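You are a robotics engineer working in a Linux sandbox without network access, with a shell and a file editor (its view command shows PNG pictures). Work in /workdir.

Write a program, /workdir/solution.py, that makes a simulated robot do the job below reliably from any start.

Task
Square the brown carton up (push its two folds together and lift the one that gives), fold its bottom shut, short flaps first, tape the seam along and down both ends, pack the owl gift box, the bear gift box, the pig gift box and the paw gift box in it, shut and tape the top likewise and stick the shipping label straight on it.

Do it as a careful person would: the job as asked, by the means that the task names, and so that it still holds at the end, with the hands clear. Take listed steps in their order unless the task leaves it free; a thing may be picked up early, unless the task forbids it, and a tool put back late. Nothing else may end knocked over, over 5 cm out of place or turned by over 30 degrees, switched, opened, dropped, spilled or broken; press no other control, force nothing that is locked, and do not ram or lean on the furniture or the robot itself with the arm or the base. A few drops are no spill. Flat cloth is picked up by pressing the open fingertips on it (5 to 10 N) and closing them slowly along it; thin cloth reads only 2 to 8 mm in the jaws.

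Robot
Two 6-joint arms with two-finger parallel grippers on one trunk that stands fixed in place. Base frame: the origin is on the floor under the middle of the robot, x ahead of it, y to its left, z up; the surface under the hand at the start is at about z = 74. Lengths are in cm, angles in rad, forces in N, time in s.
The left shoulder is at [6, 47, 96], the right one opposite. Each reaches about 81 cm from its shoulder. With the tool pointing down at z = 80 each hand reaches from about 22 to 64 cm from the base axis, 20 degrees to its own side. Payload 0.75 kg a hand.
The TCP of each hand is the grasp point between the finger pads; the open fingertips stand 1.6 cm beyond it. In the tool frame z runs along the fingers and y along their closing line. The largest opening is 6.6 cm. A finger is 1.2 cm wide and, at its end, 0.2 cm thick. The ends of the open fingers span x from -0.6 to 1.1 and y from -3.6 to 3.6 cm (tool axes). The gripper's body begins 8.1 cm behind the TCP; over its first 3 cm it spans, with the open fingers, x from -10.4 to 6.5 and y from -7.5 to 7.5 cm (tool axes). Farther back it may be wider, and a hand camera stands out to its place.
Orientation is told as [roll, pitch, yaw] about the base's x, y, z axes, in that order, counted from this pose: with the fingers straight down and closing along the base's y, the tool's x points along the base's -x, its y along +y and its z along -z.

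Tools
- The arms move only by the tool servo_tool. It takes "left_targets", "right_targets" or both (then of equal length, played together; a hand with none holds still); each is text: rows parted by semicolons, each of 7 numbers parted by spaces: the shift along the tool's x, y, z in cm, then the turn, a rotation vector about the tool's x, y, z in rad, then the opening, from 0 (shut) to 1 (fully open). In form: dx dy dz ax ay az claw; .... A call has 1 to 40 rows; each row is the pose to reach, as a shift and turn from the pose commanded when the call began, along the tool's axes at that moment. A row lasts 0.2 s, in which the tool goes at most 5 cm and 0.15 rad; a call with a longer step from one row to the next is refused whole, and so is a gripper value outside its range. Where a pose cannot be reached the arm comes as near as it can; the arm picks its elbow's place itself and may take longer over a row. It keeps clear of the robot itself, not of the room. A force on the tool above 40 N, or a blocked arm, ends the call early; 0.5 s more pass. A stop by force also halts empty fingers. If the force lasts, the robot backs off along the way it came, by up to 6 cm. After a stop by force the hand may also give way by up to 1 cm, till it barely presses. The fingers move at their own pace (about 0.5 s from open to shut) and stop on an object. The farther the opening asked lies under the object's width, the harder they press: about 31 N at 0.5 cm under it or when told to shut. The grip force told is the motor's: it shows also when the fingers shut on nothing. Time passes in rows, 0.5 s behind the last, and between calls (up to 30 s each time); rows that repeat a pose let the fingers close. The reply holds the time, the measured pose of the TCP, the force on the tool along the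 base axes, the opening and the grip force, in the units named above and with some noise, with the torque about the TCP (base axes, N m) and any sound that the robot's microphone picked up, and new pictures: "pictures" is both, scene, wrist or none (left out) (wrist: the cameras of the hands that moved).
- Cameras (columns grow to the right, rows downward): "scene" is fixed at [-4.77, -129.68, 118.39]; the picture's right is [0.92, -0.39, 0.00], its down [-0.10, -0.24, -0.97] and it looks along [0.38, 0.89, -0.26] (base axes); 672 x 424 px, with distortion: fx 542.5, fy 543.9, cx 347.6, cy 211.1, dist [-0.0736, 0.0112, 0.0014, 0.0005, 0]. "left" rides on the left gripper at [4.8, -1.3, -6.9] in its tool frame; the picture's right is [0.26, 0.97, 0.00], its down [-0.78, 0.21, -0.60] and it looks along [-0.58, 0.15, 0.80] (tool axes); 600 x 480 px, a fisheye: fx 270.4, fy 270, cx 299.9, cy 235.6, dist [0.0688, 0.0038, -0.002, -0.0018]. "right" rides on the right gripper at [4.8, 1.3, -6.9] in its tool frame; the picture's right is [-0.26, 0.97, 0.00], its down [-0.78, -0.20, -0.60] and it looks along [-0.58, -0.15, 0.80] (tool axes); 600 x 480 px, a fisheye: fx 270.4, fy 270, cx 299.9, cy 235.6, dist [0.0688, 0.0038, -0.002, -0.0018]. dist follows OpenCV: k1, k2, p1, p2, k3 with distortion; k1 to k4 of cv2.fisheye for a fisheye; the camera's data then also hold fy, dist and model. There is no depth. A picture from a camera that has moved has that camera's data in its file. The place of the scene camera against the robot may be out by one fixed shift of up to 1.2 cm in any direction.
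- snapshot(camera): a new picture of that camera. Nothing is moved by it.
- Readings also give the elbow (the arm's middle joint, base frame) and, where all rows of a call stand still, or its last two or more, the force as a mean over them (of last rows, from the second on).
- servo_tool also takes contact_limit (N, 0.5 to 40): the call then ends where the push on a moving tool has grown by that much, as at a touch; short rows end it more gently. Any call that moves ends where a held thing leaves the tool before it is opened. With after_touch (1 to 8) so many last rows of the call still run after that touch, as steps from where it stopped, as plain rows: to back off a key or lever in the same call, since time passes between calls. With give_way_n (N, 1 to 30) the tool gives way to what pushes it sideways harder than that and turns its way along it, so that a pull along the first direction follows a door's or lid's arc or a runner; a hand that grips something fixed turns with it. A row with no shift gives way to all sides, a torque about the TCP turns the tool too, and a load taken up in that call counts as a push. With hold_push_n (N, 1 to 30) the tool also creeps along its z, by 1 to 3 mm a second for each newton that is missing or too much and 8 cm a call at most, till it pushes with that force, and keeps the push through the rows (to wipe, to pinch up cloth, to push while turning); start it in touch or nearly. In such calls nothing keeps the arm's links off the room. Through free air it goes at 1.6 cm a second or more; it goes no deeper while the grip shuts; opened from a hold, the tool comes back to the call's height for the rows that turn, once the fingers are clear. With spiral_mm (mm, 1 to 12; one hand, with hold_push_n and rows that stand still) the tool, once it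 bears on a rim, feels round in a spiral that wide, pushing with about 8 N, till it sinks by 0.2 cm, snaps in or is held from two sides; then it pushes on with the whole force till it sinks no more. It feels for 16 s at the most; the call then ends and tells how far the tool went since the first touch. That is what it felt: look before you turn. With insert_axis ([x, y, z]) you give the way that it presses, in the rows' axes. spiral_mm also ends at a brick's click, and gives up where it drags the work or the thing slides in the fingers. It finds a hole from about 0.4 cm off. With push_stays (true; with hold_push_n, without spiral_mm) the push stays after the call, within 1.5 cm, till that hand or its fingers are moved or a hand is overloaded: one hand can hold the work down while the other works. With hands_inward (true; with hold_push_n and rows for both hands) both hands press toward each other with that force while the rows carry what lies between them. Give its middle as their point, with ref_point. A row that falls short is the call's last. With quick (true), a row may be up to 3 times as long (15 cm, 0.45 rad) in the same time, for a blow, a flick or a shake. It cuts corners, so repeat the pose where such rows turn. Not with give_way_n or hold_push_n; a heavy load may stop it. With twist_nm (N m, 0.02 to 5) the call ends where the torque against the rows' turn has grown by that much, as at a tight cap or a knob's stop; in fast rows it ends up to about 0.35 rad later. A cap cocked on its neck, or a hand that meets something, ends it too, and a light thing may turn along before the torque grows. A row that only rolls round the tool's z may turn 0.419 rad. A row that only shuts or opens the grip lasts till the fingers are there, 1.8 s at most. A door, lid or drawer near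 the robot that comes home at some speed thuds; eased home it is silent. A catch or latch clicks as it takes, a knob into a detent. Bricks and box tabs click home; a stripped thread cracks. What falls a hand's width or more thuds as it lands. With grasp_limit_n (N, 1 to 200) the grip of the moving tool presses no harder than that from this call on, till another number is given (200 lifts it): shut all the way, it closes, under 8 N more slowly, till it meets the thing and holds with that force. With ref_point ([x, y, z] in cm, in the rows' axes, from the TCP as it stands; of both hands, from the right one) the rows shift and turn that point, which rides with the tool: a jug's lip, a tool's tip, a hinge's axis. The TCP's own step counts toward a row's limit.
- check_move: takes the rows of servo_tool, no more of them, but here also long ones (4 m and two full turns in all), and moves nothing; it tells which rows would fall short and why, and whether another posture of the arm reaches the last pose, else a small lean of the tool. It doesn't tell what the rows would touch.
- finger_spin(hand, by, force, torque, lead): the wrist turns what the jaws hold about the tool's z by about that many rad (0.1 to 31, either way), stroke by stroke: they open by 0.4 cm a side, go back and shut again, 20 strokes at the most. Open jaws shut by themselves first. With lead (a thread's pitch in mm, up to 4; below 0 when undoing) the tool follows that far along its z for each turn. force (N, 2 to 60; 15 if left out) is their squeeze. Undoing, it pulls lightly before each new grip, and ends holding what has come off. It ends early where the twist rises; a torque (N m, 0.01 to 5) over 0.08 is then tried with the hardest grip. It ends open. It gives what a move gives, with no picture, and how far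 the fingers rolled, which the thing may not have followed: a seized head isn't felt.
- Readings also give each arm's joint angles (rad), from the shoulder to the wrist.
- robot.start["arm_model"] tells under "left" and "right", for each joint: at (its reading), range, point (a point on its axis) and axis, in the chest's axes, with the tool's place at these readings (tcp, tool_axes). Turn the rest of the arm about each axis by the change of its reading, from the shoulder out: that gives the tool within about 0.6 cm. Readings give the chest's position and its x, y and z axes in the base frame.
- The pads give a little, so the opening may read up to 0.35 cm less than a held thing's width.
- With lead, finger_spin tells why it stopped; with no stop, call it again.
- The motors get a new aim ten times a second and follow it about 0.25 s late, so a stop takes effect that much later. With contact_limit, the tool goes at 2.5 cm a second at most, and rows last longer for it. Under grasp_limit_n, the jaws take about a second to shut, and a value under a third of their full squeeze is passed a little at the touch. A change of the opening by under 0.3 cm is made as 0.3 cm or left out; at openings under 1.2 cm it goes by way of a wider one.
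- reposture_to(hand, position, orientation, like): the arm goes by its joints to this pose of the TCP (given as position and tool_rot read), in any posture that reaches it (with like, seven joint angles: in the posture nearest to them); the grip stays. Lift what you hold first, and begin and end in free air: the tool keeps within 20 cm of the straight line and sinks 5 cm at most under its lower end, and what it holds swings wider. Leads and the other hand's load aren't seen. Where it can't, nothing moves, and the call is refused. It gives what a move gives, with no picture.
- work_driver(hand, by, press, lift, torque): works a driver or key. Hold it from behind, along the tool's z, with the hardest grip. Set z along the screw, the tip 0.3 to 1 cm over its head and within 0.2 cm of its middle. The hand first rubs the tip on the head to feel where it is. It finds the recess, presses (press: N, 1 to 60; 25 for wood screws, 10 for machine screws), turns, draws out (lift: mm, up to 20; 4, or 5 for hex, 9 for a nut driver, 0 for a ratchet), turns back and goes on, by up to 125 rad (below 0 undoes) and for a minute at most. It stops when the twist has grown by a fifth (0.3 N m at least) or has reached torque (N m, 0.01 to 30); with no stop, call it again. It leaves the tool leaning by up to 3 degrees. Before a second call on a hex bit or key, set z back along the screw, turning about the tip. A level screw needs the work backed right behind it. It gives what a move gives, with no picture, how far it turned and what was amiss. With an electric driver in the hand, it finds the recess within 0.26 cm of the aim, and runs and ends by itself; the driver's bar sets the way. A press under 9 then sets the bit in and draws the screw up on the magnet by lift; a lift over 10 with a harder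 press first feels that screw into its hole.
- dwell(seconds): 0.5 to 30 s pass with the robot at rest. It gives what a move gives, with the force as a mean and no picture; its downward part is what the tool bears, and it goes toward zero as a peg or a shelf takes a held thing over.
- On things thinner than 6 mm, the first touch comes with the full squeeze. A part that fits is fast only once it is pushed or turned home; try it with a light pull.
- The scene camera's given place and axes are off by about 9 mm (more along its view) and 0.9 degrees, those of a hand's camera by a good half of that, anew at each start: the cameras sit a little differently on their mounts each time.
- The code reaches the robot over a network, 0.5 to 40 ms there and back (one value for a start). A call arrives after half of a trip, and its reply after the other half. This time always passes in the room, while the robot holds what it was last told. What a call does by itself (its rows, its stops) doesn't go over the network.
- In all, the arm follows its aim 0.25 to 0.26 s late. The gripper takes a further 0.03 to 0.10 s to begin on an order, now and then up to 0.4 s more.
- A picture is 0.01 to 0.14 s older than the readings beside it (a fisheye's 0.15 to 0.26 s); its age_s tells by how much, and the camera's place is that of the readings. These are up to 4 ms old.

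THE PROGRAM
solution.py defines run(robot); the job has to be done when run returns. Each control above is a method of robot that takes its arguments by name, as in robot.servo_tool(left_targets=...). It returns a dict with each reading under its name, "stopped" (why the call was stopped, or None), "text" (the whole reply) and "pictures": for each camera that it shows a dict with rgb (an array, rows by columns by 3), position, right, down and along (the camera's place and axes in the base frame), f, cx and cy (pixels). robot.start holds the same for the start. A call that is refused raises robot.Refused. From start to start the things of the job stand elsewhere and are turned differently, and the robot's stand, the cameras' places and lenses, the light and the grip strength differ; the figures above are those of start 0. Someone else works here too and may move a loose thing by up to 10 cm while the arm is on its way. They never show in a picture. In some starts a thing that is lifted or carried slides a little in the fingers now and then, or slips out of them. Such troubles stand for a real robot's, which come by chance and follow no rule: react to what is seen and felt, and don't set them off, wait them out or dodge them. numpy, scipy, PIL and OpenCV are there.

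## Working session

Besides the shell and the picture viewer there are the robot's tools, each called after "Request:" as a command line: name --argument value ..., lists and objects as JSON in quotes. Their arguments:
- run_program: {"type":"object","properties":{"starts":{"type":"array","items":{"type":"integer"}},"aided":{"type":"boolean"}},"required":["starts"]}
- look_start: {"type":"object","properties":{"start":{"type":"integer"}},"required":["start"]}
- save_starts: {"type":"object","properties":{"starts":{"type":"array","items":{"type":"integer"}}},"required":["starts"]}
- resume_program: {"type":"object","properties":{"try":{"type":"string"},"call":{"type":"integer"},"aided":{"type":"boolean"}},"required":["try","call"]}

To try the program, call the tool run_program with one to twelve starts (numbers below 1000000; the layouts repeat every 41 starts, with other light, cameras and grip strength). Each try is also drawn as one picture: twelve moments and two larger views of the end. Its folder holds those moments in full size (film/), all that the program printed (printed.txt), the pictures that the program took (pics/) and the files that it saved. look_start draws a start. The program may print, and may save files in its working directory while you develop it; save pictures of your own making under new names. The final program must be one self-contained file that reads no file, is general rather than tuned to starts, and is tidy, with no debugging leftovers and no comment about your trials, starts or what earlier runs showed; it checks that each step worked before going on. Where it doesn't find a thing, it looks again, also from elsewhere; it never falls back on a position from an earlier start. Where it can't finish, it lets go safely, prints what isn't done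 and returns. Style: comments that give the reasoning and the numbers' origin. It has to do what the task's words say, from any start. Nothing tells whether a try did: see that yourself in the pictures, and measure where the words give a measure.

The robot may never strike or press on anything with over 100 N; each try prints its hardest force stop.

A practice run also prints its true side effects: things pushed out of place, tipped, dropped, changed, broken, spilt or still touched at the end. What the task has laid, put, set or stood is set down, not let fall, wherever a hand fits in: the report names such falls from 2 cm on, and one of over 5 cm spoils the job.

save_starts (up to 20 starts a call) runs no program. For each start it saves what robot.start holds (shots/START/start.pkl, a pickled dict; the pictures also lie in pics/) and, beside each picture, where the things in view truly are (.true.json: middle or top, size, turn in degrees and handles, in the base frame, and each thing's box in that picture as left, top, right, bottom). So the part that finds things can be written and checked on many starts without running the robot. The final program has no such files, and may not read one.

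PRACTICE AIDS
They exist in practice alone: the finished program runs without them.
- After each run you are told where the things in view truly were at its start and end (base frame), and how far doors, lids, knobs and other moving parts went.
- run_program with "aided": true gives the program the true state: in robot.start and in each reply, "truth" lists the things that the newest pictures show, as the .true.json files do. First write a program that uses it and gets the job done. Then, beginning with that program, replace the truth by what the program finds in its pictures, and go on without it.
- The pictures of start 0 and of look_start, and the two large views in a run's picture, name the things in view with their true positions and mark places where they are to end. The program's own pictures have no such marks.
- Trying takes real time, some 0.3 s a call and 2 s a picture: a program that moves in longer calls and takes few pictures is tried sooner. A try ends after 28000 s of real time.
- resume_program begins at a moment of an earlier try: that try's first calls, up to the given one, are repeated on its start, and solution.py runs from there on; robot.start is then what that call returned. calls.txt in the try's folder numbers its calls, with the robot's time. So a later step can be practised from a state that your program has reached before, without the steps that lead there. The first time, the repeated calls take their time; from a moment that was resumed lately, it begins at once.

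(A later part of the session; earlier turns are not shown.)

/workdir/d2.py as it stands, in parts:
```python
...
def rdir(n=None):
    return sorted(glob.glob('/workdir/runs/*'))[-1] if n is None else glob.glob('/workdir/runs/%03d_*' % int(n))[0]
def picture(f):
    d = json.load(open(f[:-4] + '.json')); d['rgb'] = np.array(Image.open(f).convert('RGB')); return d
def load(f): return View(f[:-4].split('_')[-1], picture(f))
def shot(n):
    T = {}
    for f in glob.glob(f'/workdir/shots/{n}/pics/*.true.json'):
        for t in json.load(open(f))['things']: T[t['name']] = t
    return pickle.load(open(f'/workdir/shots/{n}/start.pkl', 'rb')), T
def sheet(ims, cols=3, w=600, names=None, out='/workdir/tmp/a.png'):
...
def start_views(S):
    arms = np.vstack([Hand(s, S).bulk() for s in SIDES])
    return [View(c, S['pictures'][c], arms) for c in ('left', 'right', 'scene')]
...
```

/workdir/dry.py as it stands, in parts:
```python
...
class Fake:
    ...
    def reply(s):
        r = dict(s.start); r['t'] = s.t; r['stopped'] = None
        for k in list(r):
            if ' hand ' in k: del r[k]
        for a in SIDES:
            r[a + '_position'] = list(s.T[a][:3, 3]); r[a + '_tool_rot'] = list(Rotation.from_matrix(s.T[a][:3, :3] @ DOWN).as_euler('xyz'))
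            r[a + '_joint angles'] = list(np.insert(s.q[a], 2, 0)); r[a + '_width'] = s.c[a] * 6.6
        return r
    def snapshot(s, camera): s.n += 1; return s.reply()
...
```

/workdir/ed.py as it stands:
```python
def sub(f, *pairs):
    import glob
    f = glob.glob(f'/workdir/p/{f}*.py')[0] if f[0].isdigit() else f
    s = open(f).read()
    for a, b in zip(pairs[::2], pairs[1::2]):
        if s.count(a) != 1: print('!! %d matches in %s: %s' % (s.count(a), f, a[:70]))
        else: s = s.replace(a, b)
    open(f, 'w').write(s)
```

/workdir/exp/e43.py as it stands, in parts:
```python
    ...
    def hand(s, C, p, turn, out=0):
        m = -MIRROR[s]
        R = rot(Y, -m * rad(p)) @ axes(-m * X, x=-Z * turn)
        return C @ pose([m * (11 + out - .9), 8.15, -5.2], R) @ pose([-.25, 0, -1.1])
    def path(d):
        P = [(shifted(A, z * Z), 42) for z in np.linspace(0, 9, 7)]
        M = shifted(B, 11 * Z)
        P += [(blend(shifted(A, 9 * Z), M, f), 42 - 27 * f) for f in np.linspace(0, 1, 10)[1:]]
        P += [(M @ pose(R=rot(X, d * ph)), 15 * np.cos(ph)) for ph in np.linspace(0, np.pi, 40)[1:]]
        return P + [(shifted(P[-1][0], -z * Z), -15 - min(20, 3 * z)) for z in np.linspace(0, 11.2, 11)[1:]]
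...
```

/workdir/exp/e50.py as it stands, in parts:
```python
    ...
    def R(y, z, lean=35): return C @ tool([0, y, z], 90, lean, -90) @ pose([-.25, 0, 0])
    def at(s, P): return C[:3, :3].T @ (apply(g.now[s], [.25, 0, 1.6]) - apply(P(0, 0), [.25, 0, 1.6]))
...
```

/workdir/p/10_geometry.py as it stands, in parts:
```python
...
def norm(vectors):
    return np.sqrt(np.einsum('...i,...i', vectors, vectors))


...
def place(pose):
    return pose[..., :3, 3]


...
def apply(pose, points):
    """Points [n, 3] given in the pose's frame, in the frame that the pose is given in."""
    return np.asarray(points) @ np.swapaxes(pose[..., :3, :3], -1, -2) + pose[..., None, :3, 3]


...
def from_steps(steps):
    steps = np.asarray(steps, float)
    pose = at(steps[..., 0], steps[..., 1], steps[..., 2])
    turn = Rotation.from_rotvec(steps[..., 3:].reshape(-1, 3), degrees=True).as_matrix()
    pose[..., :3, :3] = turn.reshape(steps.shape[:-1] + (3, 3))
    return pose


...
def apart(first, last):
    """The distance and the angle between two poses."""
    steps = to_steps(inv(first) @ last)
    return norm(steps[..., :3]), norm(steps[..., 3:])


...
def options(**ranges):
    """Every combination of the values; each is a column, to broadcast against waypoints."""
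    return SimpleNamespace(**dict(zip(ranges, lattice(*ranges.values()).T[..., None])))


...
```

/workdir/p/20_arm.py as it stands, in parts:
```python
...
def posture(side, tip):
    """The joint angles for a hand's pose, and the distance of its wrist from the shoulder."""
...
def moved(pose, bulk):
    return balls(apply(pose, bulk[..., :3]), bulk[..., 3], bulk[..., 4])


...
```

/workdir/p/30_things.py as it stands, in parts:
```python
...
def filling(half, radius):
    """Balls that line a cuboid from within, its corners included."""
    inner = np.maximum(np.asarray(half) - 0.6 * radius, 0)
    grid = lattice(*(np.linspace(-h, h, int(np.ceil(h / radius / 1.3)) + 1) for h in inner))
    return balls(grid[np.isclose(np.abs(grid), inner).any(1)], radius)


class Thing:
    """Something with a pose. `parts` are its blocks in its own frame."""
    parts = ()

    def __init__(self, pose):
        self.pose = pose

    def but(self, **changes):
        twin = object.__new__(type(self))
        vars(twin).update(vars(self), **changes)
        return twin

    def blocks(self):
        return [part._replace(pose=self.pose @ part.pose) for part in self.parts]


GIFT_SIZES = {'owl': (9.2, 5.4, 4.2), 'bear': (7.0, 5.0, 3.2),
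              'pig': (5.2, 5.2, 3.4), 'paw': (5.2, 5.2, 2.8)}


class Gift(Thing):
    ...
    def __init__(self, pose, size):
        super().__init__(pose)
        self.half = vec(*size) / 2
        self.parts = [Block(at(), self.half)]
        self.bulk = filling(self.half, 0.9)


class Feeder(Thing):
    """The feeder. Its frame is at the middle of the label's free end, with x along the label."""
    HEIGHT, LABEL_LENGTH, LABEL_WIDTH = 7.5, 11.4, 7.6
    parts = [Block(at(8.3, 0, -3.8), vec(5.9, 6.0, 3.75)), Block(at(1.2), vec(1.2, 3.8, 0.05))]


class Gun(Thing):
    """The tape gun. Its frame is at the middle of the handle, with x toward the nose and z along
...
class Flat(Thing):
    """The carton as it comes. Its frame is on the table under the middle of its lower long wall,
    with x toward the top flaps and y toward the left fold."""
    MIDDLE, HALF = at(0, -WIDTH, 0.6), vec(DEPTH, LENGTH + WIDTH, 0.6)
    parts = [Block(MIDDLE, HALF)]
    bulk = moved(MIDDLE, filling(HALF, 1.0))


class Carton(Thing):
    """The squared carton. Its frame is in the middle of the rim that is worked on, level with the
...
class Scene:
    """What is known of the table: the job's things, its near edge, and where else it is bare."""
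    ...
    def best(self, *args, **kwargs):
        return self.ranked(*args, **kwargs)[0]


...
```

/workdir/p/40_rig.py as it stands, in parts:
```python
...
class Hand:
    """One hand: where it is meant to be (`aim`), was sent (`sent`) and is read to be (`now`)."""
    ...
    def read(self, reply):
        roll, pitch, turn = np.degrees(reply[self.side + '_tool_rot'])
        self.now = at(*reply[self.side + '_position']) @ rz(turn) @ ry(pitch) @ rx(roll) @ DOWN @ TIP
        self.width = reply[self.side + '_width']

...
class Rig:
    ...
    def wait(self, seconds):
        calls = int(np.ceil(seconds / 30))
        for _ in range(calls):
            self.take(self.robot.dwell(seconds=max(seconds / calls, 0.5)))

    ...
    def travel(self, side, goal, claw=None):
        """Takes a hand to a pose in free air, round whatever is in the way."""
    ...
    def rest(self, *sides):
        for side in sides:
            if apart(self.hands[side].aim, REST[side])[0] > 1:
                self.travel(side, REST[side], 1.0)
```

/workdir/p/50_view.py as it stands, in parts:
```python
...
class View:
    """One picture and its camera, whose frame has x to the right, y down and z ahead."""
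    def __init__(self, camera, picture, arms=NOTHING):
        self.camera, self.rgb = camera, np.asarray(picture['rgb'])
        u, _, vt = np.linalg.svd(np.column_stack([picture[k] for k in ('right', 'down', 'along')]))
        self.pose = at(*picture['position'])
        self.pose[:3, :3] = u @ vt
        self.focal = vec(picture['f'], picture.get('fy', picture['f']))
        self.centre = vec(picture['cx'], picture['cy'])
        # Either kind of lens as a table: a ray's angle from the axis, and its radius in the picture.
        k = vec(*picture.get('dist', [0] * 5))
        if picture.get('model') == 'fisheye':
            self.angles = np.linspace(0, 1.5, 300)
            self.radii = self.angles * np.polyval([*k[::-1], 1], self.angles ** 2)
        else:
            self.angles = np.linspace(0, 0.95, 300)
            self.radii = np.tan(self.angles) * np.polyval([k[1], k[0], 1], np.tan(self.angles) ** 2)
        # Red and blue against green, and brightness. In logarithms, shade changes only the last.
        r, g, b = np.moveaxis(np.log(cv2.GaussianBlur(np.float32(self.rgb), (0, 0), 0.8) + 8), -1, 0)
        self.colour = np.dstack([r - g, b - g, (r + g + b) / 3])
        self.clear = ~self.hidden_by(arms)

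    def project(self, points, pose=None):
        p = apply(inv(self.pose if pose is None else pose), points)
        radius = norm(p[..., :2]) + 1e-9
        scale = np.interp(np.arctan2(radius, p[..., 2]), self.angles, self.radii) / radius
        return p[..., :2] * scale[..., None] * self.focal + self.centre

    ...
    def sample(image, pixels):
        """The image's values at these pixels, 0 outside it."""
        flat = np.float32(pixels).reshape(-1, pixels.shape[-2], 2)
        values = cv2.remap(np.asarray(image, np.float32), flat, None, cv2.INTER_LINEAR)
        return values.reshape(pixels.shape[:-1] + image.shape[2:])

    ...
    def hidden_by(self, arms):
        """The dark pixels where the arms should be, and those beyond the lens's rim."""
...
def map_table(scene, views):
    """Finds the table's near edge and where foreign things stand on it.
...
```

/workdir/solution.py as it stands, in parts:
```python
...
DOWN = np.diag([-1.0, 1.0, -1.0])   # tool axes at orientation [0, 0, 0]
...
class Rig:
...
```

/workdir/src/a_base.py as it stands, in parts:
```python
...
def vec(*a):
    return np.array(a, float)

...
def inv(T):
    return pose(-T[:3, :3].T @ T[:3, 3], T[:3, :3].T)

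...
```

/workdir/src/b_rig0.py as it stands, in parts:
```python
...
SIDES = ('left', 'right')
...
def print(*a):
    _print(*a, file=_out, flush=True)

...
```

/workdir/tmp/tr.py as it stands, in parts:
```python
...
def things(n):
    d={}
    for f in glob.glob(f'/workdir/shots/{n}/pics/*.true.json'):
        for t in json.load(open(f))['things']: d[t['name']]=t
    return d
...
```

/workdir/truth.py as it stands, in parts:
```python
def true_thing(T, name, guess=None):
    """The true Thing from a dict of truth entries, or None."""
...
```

View /workdir/tmp/a.png

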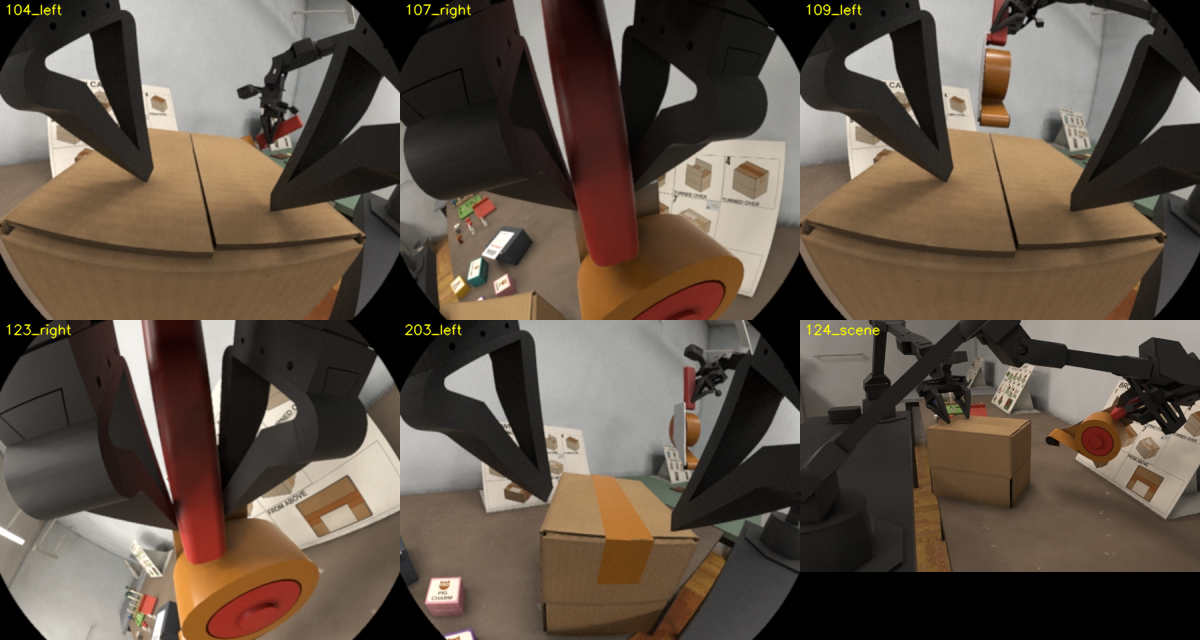

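```bash
cd /workdir && cat > p/55_fit.py <<'E'
# ---- Fitting an outline to a picture's edges

def hidden(eye, points, blocks):
    """Which points lie behind a block. Blocks are shrunk a little, not to hide their own edges."""
    behind = np.zeros(len(points), bool)
    for block in blocks:
        start, *ends = apply(inv(block.pose), np.vstack([eye, points]))
        half = np.maximum(block.half - 0.25, 0.001)
        low, high = ((sign * half - start) / (ends - start + 1e-9) for sign in (-1, 1))
        enter, leave = np.minimum(low, high).max(1), np.maximum(low, high).min(1)
        behind |= (0 < enter) & (enter < leave) & (enter < 1 - 0.5 / norm(ends - start))
    return behind


def edges_across(view, pixels, tangents, reach):
    """For each point of an outline and each pixel's step across it, how surely there is an edge
    that runs the same way. A faint crease counts nearly as much as a stark edge."""
    normals = tangents[:, ::-1] * (1, -1)
    grid = (pixels + np.multiply.outer(np.arange(-reach, reach + 1), normals)
            + np.multiply.outer(vec(-3, -1, 1, 3), tangents)[:, None])
    du, dv = (view.sample(slope, grid).mean(0) for slope in view.slopes)
    across, along = (norm(du * way[:, :1] + dv * way[:, 1:]).T for way in (normals, tangents))
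    peaks = (across == ndimage.maximum_filter1d(across, 3)) & (view.sample(view.clear, grid[1]).T > 0.5)
    return peaks * np.maximum(across ** 3 - 5 * across * along ** 2, 0) / (across ** 3 + 1)


def settle(edges, levers, weights, starts, blurs):
    """Lets each start climb to where most points lie on edges, first on blurred ones. `levers`
    tell how far the unknowns, which are scaled to a spread of 1, move each point across its edge.
    Where edges are dense, as in print, meeting one proves little."""
    reach, points = edges.shape[1] // 2, np.arange(len(edges))
    clutter = 0.12 + 2.5 * ndimage.gaussian_filter1d(edges, 10, mode='constant')
    for blur in blurs:
        gain = np.log1p(ndimage.gaussian_filter1d(edges / clutter, blur, mode='constant') * 2.5 * blur)
        gain[:, [0, 1, -2, -1]] = 0
        pull = np.gradient(gain, axis=1)
        ease = inv(levers.T * weights @ levers / blur ** 2 + np.eye(starts.shape[1]))
        for _ in range(8):
            steps = np.clip(np.rint(starts @ levers.T).astype(int) + reach, 0, 2 * reach)
            starts = starts + 1.5 * (pull[points, steps] * weights @ levers - starts) @ ease
    return starts[np.argmax(gain[points, steps] @ weights - norm(starts) ** 2 / 2)]


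def fit_outline(view, model, mean, spread, random):
    """Improves a Gaussian belief by one picture. `model` gives, for values of the unknowns, the
    camera's pose, the outline as short dashes [n, 2, 3], and the blocks that may hide them.

    Returns the new mean and covariance, the share of the outline that is in sight, and the share
    of that which lies on edges.
    """
    root = np.linalg.cholesky(spread + 1e-10 * np.eye(len(mean)))

    def dashes_at(change):
        pose, dashes, _ = model(mean + root @ change)
        return view.project(dashes, pose)

    change = np.zeros(len(mean))
    for reach, blurs, count in ((48, (7, 4, 2.5, 1.5), 200), (24, (4, 2.5, 1.5), 80), (10, (1.3,), 1)):
        pose, dashes, blocks = model(mean + root @ change)
        pixels = view.project(dashes, pose)
        middles, spans = pixels.mean(1), pixels[:, 1] - pixels[:, 0]
        facing = ~hidden(place(pose), dashes.mean(1), blocks)
        seen = facing & (view.sample(view.clear, middles) > 0.5)
        if seen.sum() < 8:
            return mean, spread, 0, 0
        tangents = (spans / norm(spans)[:, None])[seen]
        shifts = [dashes_at(change + 0.01 * unit).mean(1) - middles for unit in np.eye(len(mean))]
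        levers = np.einsum('knd,nd->nk', np.array(shifts)[:, seen] / 0.01, tangents[:, ::-1] * (1, -1))
        edges = edges_across(view, middles[seen], tangents, reach)
        # Neighbouring dashes err alike, so only about every 4 cm or 20 pixels tell something new.
        weights = np.minimum(norm(spans) / 20, norm(dashes[:, 1] - dashes[:, 0]) / 4)[seen]
        starts = random.normal(size=(count, len(mean))) * np.linspace(0, reach / 40, count)[:, None]
        step = settle(edges, levers, weights, change, starts, blurs)
        change = change + step
    steps = np.clip(np.rint(levers @ step).astype(int) + reach, 0, 2 * reach)
    met = ndimage.maximum_filter1d(edges, 5)[np.arange(len(edges)), steps]
    left = inv(levers.T * weights * met @ levers / 1.5 ** 2 + np.eye(len(mean)))
    return (mean + root @ change, root @ left @ root.T, seen.sum() / facing.sum(),
            np.average(met, weights=weights))


E
python3 - <<'E'
from ed import sub
sub('55','def settle(edges, levers, weights, starts, blurs):','def settle(edges, levers, weights, so_far, starts, blurs):',
"@ levers - starts) @ ease","@ levers - so_far - starts) @ ease","norm(starts) ** 2 / 2","norm(so_far + starts) ** 2 / 2")
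sub('50','''        flat = np.float32(pixels).reshape(-1, pixels.shape[-2], 2)
        values = cv2.remap(np.asarray(image, np.float32), flat, None, cv2.INTER_LINEAR)
        return values.reshape(pixels.shape[:-1] + image.shape[2:])''','''        count = pixels.size // 2
        rows = np.resize(np.float32(pixels), (count // 256 + 1, 256, 2))
        values = cv2.remap(np.asarray(image, np.float32), rows, None, cv2.INTER_LINEAR)
        return values.reshape(len(rows) * 256, -1)[:count].reshape(pixels.shape[:-1] + image.shape[2:])''',
'''        self.clear = ~self.hidden_by(arms)
''','''        self.clear = ~self.hidden_by(arms)
        # The colour's change from pixel to pixel, scaled so that 1 stands well out of the grain.
        slopes = np.array(np.gradient(self.colour * np.float32((1.5, 1.5, 1)), axis=(1, 0)))
        self.slopes = slopes / max(1.5 * np.median(norm(slopes)[:, self.clear]), 0.012)
''')
sub('30','''class Thing:
    """Something with a pose. `parts` are its blocks in its own frame."""
    parts = ()
''','''def dashed(corners, step):
    """A closed line through the corners, cut into dashes [n, 2, 3] of about that length."""
    points = np.vstack([np.linspace(a, b, int(norm(b - a) / step + 0.6) or 1, endpoint=False)
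                        for a, b in zip(corners, np.roll(corners, -1, 0))])
    return np.stack([points, np.roll(points, -1, 0)], 1)


def rectangle(pose, x, y, step=0.8):
    return dashed(apply(pose, [(x, y, 0), (-x, y, 0), (-x, -y, 0), (x, -y, 0)]), step)


def circle(centre, radius):
    return dashed(centre + place(rz(np.arange(0, 360, 12)) @ at(radius)), np.inf)


def faces_of(block, step):
    """The rims of a block's six faces, each running anticlockwise as seen from outside."""
    turns = [rx(0), rx(180), rx(90), rx(-90), ry(90), ry(-90)]
    sizes = [np.abs(block.half @ turn[:3, :3]) for turn in turns]
    return [rectangle(block.pose @ turn @ at(z=z), x, y, step) for turn, (x, y, z) in zip(turns, sizes)]


def outline_of(*rims):
    """The dashes of these rims; of two that lie on each other, only one."""
    dashes = np.concatenate(rims)
    middles = dashes.mean(1)
    return dashes[~np.tril(norm(middles[:, None] - middles) < 0.15, -1).any(1)]


class Thing:
    """Something with a pose. Its blocks (`parts`), the edges that can be seen on it (`outline`) and
    the faces that bear its colour (`painted`) are given in its own frame."""
    parts = ()
''','''        return [part._replace(pose=self.pose @ part.pose) for part in self.parts]
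''','''        return [part._replace(pose=self.pose @ part.pose) for part in self.parts]

    def varied(self, change, frame):
        """The thing shifted and turned by six numbers, in the given frame."""
        return self.but(pose=frame @ from_steps(change[:6]) @ inv(frame) @ self.pose)
''','''        self.bulk = filling(self.half, 0.9)
''','''        self.bulk = filling(self.half, 0.9)
        self.painted = faces_of(self.parts[0], 5)
        x, y, z = self.half
        self.outline = outline_of(*faces_of(self.parts[0], 0.7), rectangle(at(z=z), 0.88 * x, 0.88 * y))
''','''Block(at(1.2), vec(1.2, 3.8, 0.05))]
''','''Block(at(1.2), vec(1.2, 3.8, 0.05))]
    painted = [rectangle(at(LABEL_LENGTH / 2), LABEL_LENGTH / 2, LABEL_WIDTH / 2, 4)]
    outline = rectangle(at(LABEL_LENGTH / 2), LABEL_LENGTH / 2, LABEL_WIDTH / 2)
''','''    bulk = moved(MIDDLE, filling(HALF, 1.0))
''','''    bulk = moved(MIDDLE, filling(HALF, 1.0))
    painted, outline = [rectangle(MIDDLE, *HALF[:2], 5)], rectangle(MIDDLE, *HALF[:2])
''')
E
cat >> d2.py <<'E'
def overlay(v, pose, dashes, blocks=(), col=(0, 255, 0), k=1, im=None):
    im = cv2.resize(v.rgb, None, fx=k, fy=k, interpolation=cv2.INTER_CUBIC) if im is None else im
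    d = dashes[~hidden(place(pose), dashes.mean(1), blocks)]
    for a, b in (v.project(d, pose) + .5) * k - .5:
        cv2.line(im, tuple(np.int32(16 * a).tolist()), tuple(np.int32(16 * (a + .5 * (b - a))).tolist()), col, 1, cv2.LINE_AA, 4)
    return im
def pmap(f, xs):
    from multiprocessing import Pool
    with Pool(2) as p: return p.map(f, xs)
E
cat > tmp/v2.py <<'E'
exec(open('/workdir/d2.py').read())
def one(n):
    S,T=shot(n); V=start_views(S); th=[true_thing(T,k) for k in (*GIFT_SIZES,'feeder','flat')]
    D=np.concatenate([apply(t.pose,t.outline) for t in th]); B=[b for t in th for b in t.blocks()]
    out=[]
    for v in V:
        F=Hand(v.camera,S).now if v.camera in SIDES else v.pose
        model=lambda p:(F@from_steps(p)@inv(F)@v.pose,D,B[:-1])
        sd=vec(.6,.6,.6,3,3,3) if v.camera in SIDES else vec(.7,.7,1,.8,.8,.8)
        m,C,seen,met=fit_outline(v,model,np.zeros(6),np.diag(sd**2),np.random.default_rng(0))
        out.append((m,np.sqrt(np.diag(C)),seen,met,overlay(v,model(m)[0],D,B[:-1],im=overlay(v,v.pose,D,B[:-1],(255,0,0)))))
    return out
t=time.time(); R=pmap(one,range(24)); print(time.time()-t)
for n,r in enumerate(R): print(n,' | '.join(f'{x[0].round(1)} {x[3]:.2f}' for x in r[:2]),'%.2f'%r[2][3])
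for c in range(3): print(np.median([r[c][0] for r in R],0),np.std([r[c][0] for r in R],0),np.median([r[c][1] for r in R],0))
sheet([R[n][c][4] for n in (0,) for c in range(2)],2,600)
E
export OMP_NUM_THREADS=1 OPENBLAS_NUM_THREADS=1; python3 tmp/v2.py
```

```text
4.57119607925415
0 [-0.4  0.8  0.1 -0.1  3.   3.2] 0.78 | [-0.5 -0.5  1.3 -1.7 -0.8 -0.2] 0.91 0.80
1 [-0.6  0.3  0.4 -1.   1.3  2. ] 0.73 | [-0.8 -0.   0.2 -0.6 -0.7 -1.4] 0.83 0.78
2 [-0.4 -0.4 -0.1  0.8 -2.8 -1.1] 0.83 | [-0.1 -0.1 -0.3  0.4  2.   1. ] 0.84 0.77
3 [ 0.2 -0.5  0.2  0.7 -0.4  0.8] 0.83 | [ 0.   0.3 -0.6 -0.4 -0.3  0.8] 0.77 0.78
4 [-0.6  1.3  0.4 -2.1  1.7  1.3] 0.80 | [-0.8 -0.6  0.1  0.5  2.3 -0.4] 0.87 0.81
5 [ 0.5 -1.  -0.8  1.9  2.4 -0.1] 0.82 | [-0.4 -0.5  0.2  0.9  2.3 -3.9] 0.84 0.86
6 [-0.5  0.6  0.1 -2.   0.5  1.6] 0.83 | [-0.4 -0.   0.1  1.2  0.7 -1.6] 0.85 0.84
7 [-0.4 -0.5 -0.  -0.4 -0.5  0.9] 0.82 | [-0.7 -0.2 -0.4 -0.3 -1.7 -2.5] 0.85 0.78
8 [-0.   0.7 -0.  -1.4  2.4  2.9] 0.81 | [-0.7  0.1  0.6  0.   0.5  2.7] 0.78 0.83
9 [-0.8 -0.5  0.5 -2.8 -3.2  0.7] 0.78 | [ 0.2  0.1  0.3 -3.5  3.1  0.2] 0.83 0.84
10 [-0.7  1.2 -0.1 -2.6  2.   2.9] 0.82 | [ 0.2  0.4 -0.5 -0.6 -1.2  0.5] 0.83 0.81
11 [-0.6 -0.3  0.  -1.  -2.2 -1.2] 0.80 | [-0.1 -0.2 -0.7  1.2 -0.7 -1.1] 0.88 0.82
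12 [-1.  -0.1  0.6 -0.7 -0.7 -2.2] 0.84 | [-0.5 -0.9  0.2  2.8  0.5  0.5] 0.89 0.77
13 [-0.4  0.2  0.4 -2.   1.  -3.4] 0.83 | [-0.2 -0.7 -0.4  1.5  1.2  4.1] 0.85 0.77
14 [ 0.2  0.1 -0.4 -0.9 -0.3  2.1] 0.81 | [-0.2  0.1  0.3 -5.   3.  -0.7] 0.85 0.84
15 [-0.5  0.   1.   2.2  2.1 -2.4] 0.75 | [-1.1 -0.9  1.2  1.5  1.3 -1.2] 0.84 0.80
16 [-0.6  1.1  0.5 -2.7  0.3 -2.8] 0.80 | [-1.  -0.5 -0.1  2.2 -0.5 -2.9] 0.83 0.81
17 [-0.2 -0.5 -0.8 -0.6  1.6 -0.9] 0.78 | [ 0.7 -0.3  0.7  2.4  0.2 -2. ] 0.81 0.76
18 [ 0.   0.1 -0.6 -0.5  0.3  1.5] 0.83 | [-0.3  0.2  0.  -1.9  0.7  2.9] 0.87 0.80
19 [-1.   0.6  0.1 -2.3  0.2 -2.8] 0.80 | [-0.4  0.1 -0.1 -1.1  2.1 -1.2] 0.84 0.79
20 [-0.2 -0.  -0.3  0.8  3.2 -1.3] 0.79 | [ 0.2  0.3  0.1 -3.   3.7 -2. ] 0.83 0.82
21 [-0.2  0.1  0.1 -0.   3.6 -0.1] 0.81 | [ 0.1  0.5  0.2 -3.5  1.2  1.3] 0.85 0.83
22 [ 0.2  1.3 -0.9 -3.9  2.6 -1.7] 0.81 | [-0.6 -0.3  0.6 -0.9  2.9  1.3] 0.85 0.84
23 [-0.5 -0.6 -0.   1.4 -1.7  0.1] 0.75 | [ 0.5 -0.7 -1.   1.3  3.4  0.8] 0.76 0.83
[-0.43  0.06  0.06 -0.81  0.77 -0.  ] [0.37 0.65 0.46 1.55 1.87 1.94] [0.23 0.19 0.15 0.37 0.52 0.18]
[-0.34 -0.11  0.1  -0.14  0.98 -0.3 ] [0.45 0.4  0.55 1.99 1.54 1.88] [0.23 0.21 0.12 0.28 0.46 0.15]
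[ 0.09  0.18  0.58 -0.2  -0.    0.39] [0.36 0.68 0.98 0.72 0.47 0.55] [0.41 0.4  0.39 0.2  0.22 0.26]
```

View /workdir/tmp/a.png

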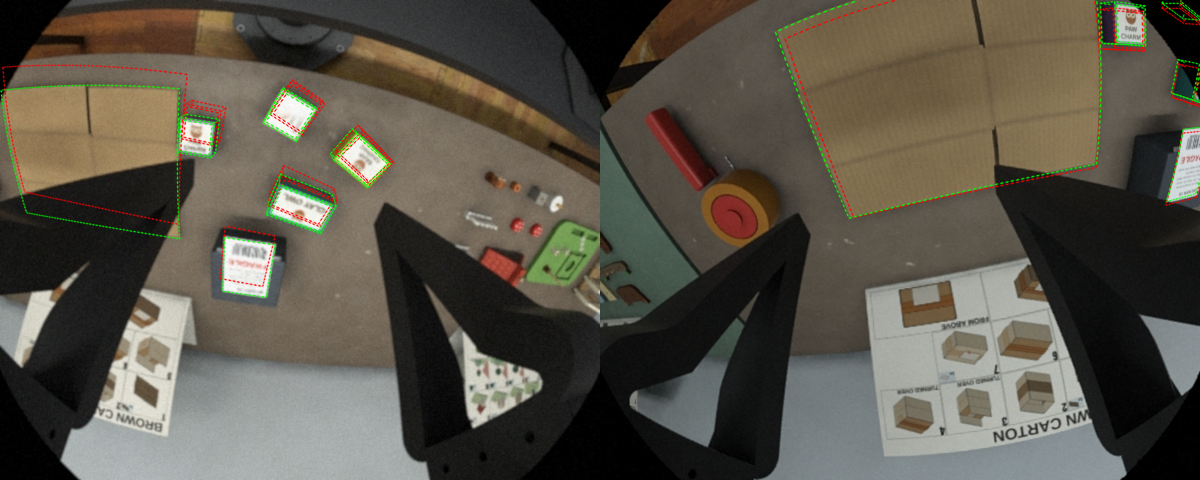

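```bash
cd /workdir && python3 - <<'E'
from ed import sub
sub('30','''    @property
    def bulk(self):
        top =''','''    def panels(self, step):
        """The rims of the flaps, which are cut 0.25 cm narrow, and of the walls."""
        rims = []
        for crease, angle, half, low in zip(self.creases, self.flaps, self.HALVES, (BOARD, BOARD, 0, 0)):
            down = self.height / 2 - low
            rims += [rectangle(crease @ ry(angle) @ at(z=FLAP / 2) @ ry(-90), FLAP / 2, half - 0.25, step),
                     rectangle(crease @ at(z=-down) @ ry(-90), down, half + BOARD / 2, step)]
        return rims

    @property
    def outline(self):
        return np.concatenate(self.panels(1.0))

    @property
    def painted(self):
        return self.panels(6.0)

    def varied(self, change, frame):
        return super().varied(change, frame).but(skew=self.skew + change[6], flaps=self.flaps + change[7:])

    @property
    def bulk(self):
        top =''')
E
cat >> d2.py <<'E'
def old_log(r):
    """yields (n, reply, truth so far) of an experiment run"""
    T = {}
    for e in pickle.load(open(rdir(r) + '/log.pkl', 'rb')):
        t = e['reply'].get('truth') or []
        now = {x['name']: x for x in (t['things'] if isinstance(t, dict) else t)}
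        T = {**T, **now}
        yield e['n'], e['reply'], T
def bare_bulk(reply): return np.vstack([Hand(s, reply).bulk() for s in SIDES])
E
cat > tmp/v3.py <<'E'
exec(open('/workdir/d2.py').read())
S,T0=shot(16); ims=[];names=[]; O=[]
for r in range(20,60):
    if 'start16' not in rdir(r) or not os.path.exists(rdir(r)+'/log.pkl'): continue
    for n,rep,T in old_log(r):
        for s in SIDES:
            f=rdir(r)+'/pics/%03d_%s.png'%(n,s)
            if not os.path.exists(f) or n==0 or rep[s+'_width']<5: continue
            v=View(s,picture(f),bare_bulk(rep))
            th=[true_thing(T,k) for k in (*GIFT_SIZES,)]+[true_thing(T,'carton',Carton(rz(145),(90,)*4))]
            th=[t for t in th if t]
            if not th or not isinstance(th[-1],Carton): continue
            D=np.concatenate([apply(t.pose,t.outline) for t in th]); B=[b for t in th for b in t.blocks()]
            F=Hand(s,rep).now
            model=lambda p:(F@from_steps(p)@inv(F)@v.pose,D,B)
            m,C,seen,met=fit_outline(v,model,np.zeros(6),np.diag(vec(.6,.6,.6,3,3,3)**2),np.random.default_rng(0))
            print(r,n,s[0],posture(s,F)[0].round(),m.round(1),np.sqrt(np.diag(C))[3:].round(1),'%.2f %.2f'%(seen,met))
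            ims.append(overlay(v,model(m)[0],D,B)[::-1,::-1]);names.append(f'{r} {n}')
sheet(ims[::max(1,len(ims)//6)][:6],3,400,names[::max(1,len(ims)//6)])
E
export OMP_NUM_THREADS=1 OPENBLAS_NUM_THREADS=1; python3 tmp/v3.py; ls runs | tr '\n' ' ' | sed 's/_start/:/g'; python3 -c "
import pickle
for r in ('029_start16','042_start16'):
  L=pickle.load(open('/workdir/runs/'+r+'/log.pkl','rb'));print([e['n'] for e in L])"
```

```text
59 10 r [ 15.   1. 133.  31.  40.   5.] [-1.1  0.1  0.3 -1.6 -0.5 -2.7] [0.3 0.5 0.3] 0.32 0.29
59 15 r [ 19.  11. 133.  38.  30.   1.] [ 0.4 -0.3  0.2  0.9  5.  -1.3] [0.4 0.8 0.4] 0.15 0.44
003:0 004:0 005:0 006:0 007:0 008:0 009:39 010:16 011:16 012:18 013:18 014:0 014:16 015:33 016:33 017:16 018:16 019:16 020:16 021:16 022:16 023:16 024:16 025:16 026:16 027:16 028:16 029:16 030:16 031:16 032:16 033:16 034:16 035:16 036:16 037:16 038:16 039:16 040:16 041:16 042:16 043:16 044:16 045:16 046:16 047:16 048:16 049:16 050:16 051:16 052:16 053:16 054:16 055:16 056:16 057:16 058:16 059:16 060:16 [1, 2, 3, 4, 5, 6, 7, 8, 9]
[1, 2, 3, 4, 5, 6, 7, 8, 9, 10, 11, 12, 13, 14, 15, 16, 17]
```

View /workdir/tmp/a.png

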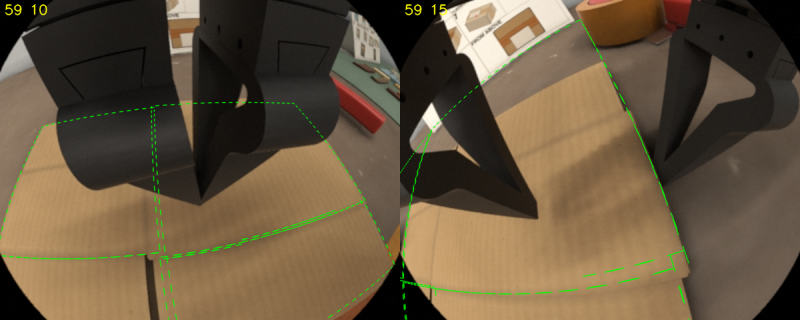

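```bash
cd /workdir && cat > dev_log.py <<'E'


# ======== DEV: logging ========
import pickle, time as _time, traceback, zlib
np.set_printoptions(suppress=True, linewidth=200, precision=2)
DEV = SimpleNamespace(T={}, t=0.0, shots=[], calls=[], looks=[], out=[], t0=_time.time(), states={})
def say(*a):
    DEV.out.append('%5.0f ' % DEV.t + ' '.join(str(x.round(1)) if isinstance(x, np.ndarray) else '%.2f' % x if isinstance(x, float) else str(x) for x in a))
def note(reply):
    DEV.t = reply.get('t', DEV.t)
    t = reply.get('truth') or []
    DEV.T = {**DEV.T, **{x['name']: dict(x, t=DEV.t) for x in (t['things'] if isinstance(t, dict) else t)}}
    slim = {k: v for k, v in reply.items() if k not in ('pictures', 'truth', 'text', 'arm_model')}
    for c, p in (reply.get('pictures') or {}).items():
        DEV.shots.append(dict(camera=c, crc=zlib.crc32(np.ascontiguousarray(p['rgb']).tobytes()), reply=slim, T=DEV.T))
    return slim
_take = Rig.take
def take(self, reply):
    _take(self, reply)
    DEV.calls.append((note(reply), {s: (h.aim, h.now, h.force) for s, h in self.hands.items()}))
    if reply.get('stopped') and 'as much as was asked' not in reply['stopped']: say('STOP', reply['stopped'][:150])
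    if reply.get('heard'): say('heard', reply['heard'])
    return reply
Rig.take = take
def dev_run(robot, main):
    note(robot.start)
    try: main(robot)
    except BaseException: say(traceback.format_exc()[-900:])
    say('real %.0f s, %d calls, %d pictures' % (_time.time() - DEV.t0, len(DEV.calls), len(DEV.shots)))
    open('out.txt', 'w').write('\n'.join(DEV.out) + '\n')
    pickle.dump({k: getattr(DEV, k) for k in ('shots', 'calls', 'looks', 'states')}, open('log.pkl', 'wb'))
E
cat >> d2.py <<'E'
import zlib
def log_of(r):
    d = rdir(r); L = pickle.load(open(d + '/log.pkl', 'rb'))
    if not os.path.exists(d + '/crc.pkl'):
        pickle.dump({zlib.crc32(np.array(Image.open(f).convert('RGB')).tobytes()): f for f in glob.glob(d + '/pics/*.png')}, open(d + '/crc.pkl', 'wb'))
    F = pickle.load(open(d + '/crc.pkl', 'rb'))
    for s in L['shots']: s['file'] = F.get(s['crc'])
    return L
E
cat > exp/e51.py <<'E'
def main(robot):
    sc = Scene(); rig = Rig(robot, sc); T = DEV.T
    for k in (*GIFT_SIZES, 'feeder', 'flat'): sc.things[k.replace('flat', 'carton')] = true_thing(T, k)
    arms = np.vstack([h.bulk() for h in rig.hands.values()])
    map_table(sc, [View(c, p, arms) for c, p in robot.start['pictures'].items()])
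    rng = np.random.default_rng(1)
    gifts = np.mean([place(sc.things[k].pose) for k in GIFT_SIZES], 0); flat = place(sc.things['carton'].pose)
    for side in SIDES:
        rig.rest(OTHER[side]); hand = rig.hands[side]; k = 0
        target = gifts * .7 + flat * .3 if side == LEFT else gifts * .2 + flat * .8
        while k < 14:
            P = at(*target) @ rz(rng.uniform(-180, 180)) @ ry(rng.uniform(35, 90)) @ rx(rng.normal(0, 45)) @ at(-rng.uniform(22, 38)) @ ry(rng.uniform(10, 30) - 90) @ DOWN @ at(*-CAMERA[side])
            plan = sc.best(side, P[None, None], 1, sc.blocks(), options(a=[0]), beside=rig.hands[OTHER[side]].bulk(), enough=4)
            if plan.room < 3: continue
            k += 1; t = DEV.t
            rig.travel(side, P, 1.0); a = apart(hand.aim, hand.now); rig.wait(.5)
            say(side, DEV.t - t, posture(side, P)[0].round(), np.array(a), np.array(apart(hand.aim, hand.now)))
            rig.take(robot.snapshot(camera=side))
def run(robot): dev_run(robot, main)
E
cat p/[1-7]*.py truth.py dev_log.py exp/e51.py > solution.py; python3 -m py_compile solution.py; cat dry.py | head -40
```

```text
"""dry.py START | dry.py RUN CALL(log n): run solution.py on an ideal robot, report limits and near collisions"""
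import sys, os, pickle, json, glob
import numpy as np
os.chdir('/workdir/tmp')
ns = {}
exec(open('/workdir/solution.py').read(), ns); globals().update({k: v for k, v in ns.items() if k != 'print' and not k.startswith('__')})
class Fake:
    class Refused(Exception): pass
    def __init__(s, start):
        s.start = start; s.n = 0
        s.q = {a: np.delete(start[a + '_joint angles'], 2) for a in SIDES}
        s.T = {a: pose(start[a + '_position'], Rotation.from_euler('xyz', start[a + '_tool_rot']).as_matrix() @ DOWN) for a in SIDES}
        s.c = {a: start[a + '_width'] / 6.6 for a in SIDES}; s.t = start['t']; s.hist = []
    def reply(s):
        r = dict(s.start); r['t'] = s.t; r['stopped'] = None
        for k in list(r):
            if ' hand ' in k: del r[k]
        for a in SIDES:
            r[a + '_position'] = list(s.T[a][:3, 3]); r[a + '_tool_rot'] = list(Rotation.from_matrix(s.T[a][:3, :3] @ DOWN).as_euler('xyz'))
            r[a + '_joint angles'] = list(np.insert(s.q[a], 2, 0)); r[a + '_width'] = s.c[a] * 6.6
        return r
    def snapshot(s, camera): s.n += 1; return s.reply()
    def check_move(s, **k): return {"text": ""}
    def dwell(s, seconds): s.n += 1; return s.reply()
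    def reposture_to(s, hand, position, orientation, like):
        s.n += 1; s.q[hand] = np.delete(like, 2); s.T[hand] = fk(hand, s.q[hand])[0]; print(f'#{s.n} reposture {hand}'); return s.reply()
    def servo_tool(s, **kw):
        s.n += 1
        rows = {a: [[float(x) for x in r.split()] for r in kw[a + '_targets'].split(';')] for a in SIDES if a + '_targets' in kw}
        T0 = dict(s.T); w = {}
        def note(k, v, i):
            if k not in w or v < w[k][0]: w[k] = (round(float(v), 2), i)
        n = len(next(iter(rows.values())))
        for i in range(n):
            for a in rows:
                r = rows[a][i]; T = T0[a] @ pose(r[:3], rot_of(r[3:6]))
                d = gap(T, s.T[a]); assert d[0] <= 5 and d[1] <= .15 or kw.get('quick'), (s.n, i, d)
                s.T[a] = T; s.c[a] = r[6]; q = ik_near(a, T, s.q[a])
                if q is None: note(a + ' far', -1, i); continue
                if np.abs(q - s.q[a]).max() > .5: note(a + ' jump', -np.abs(q - s.q[a]).max(), i)
```

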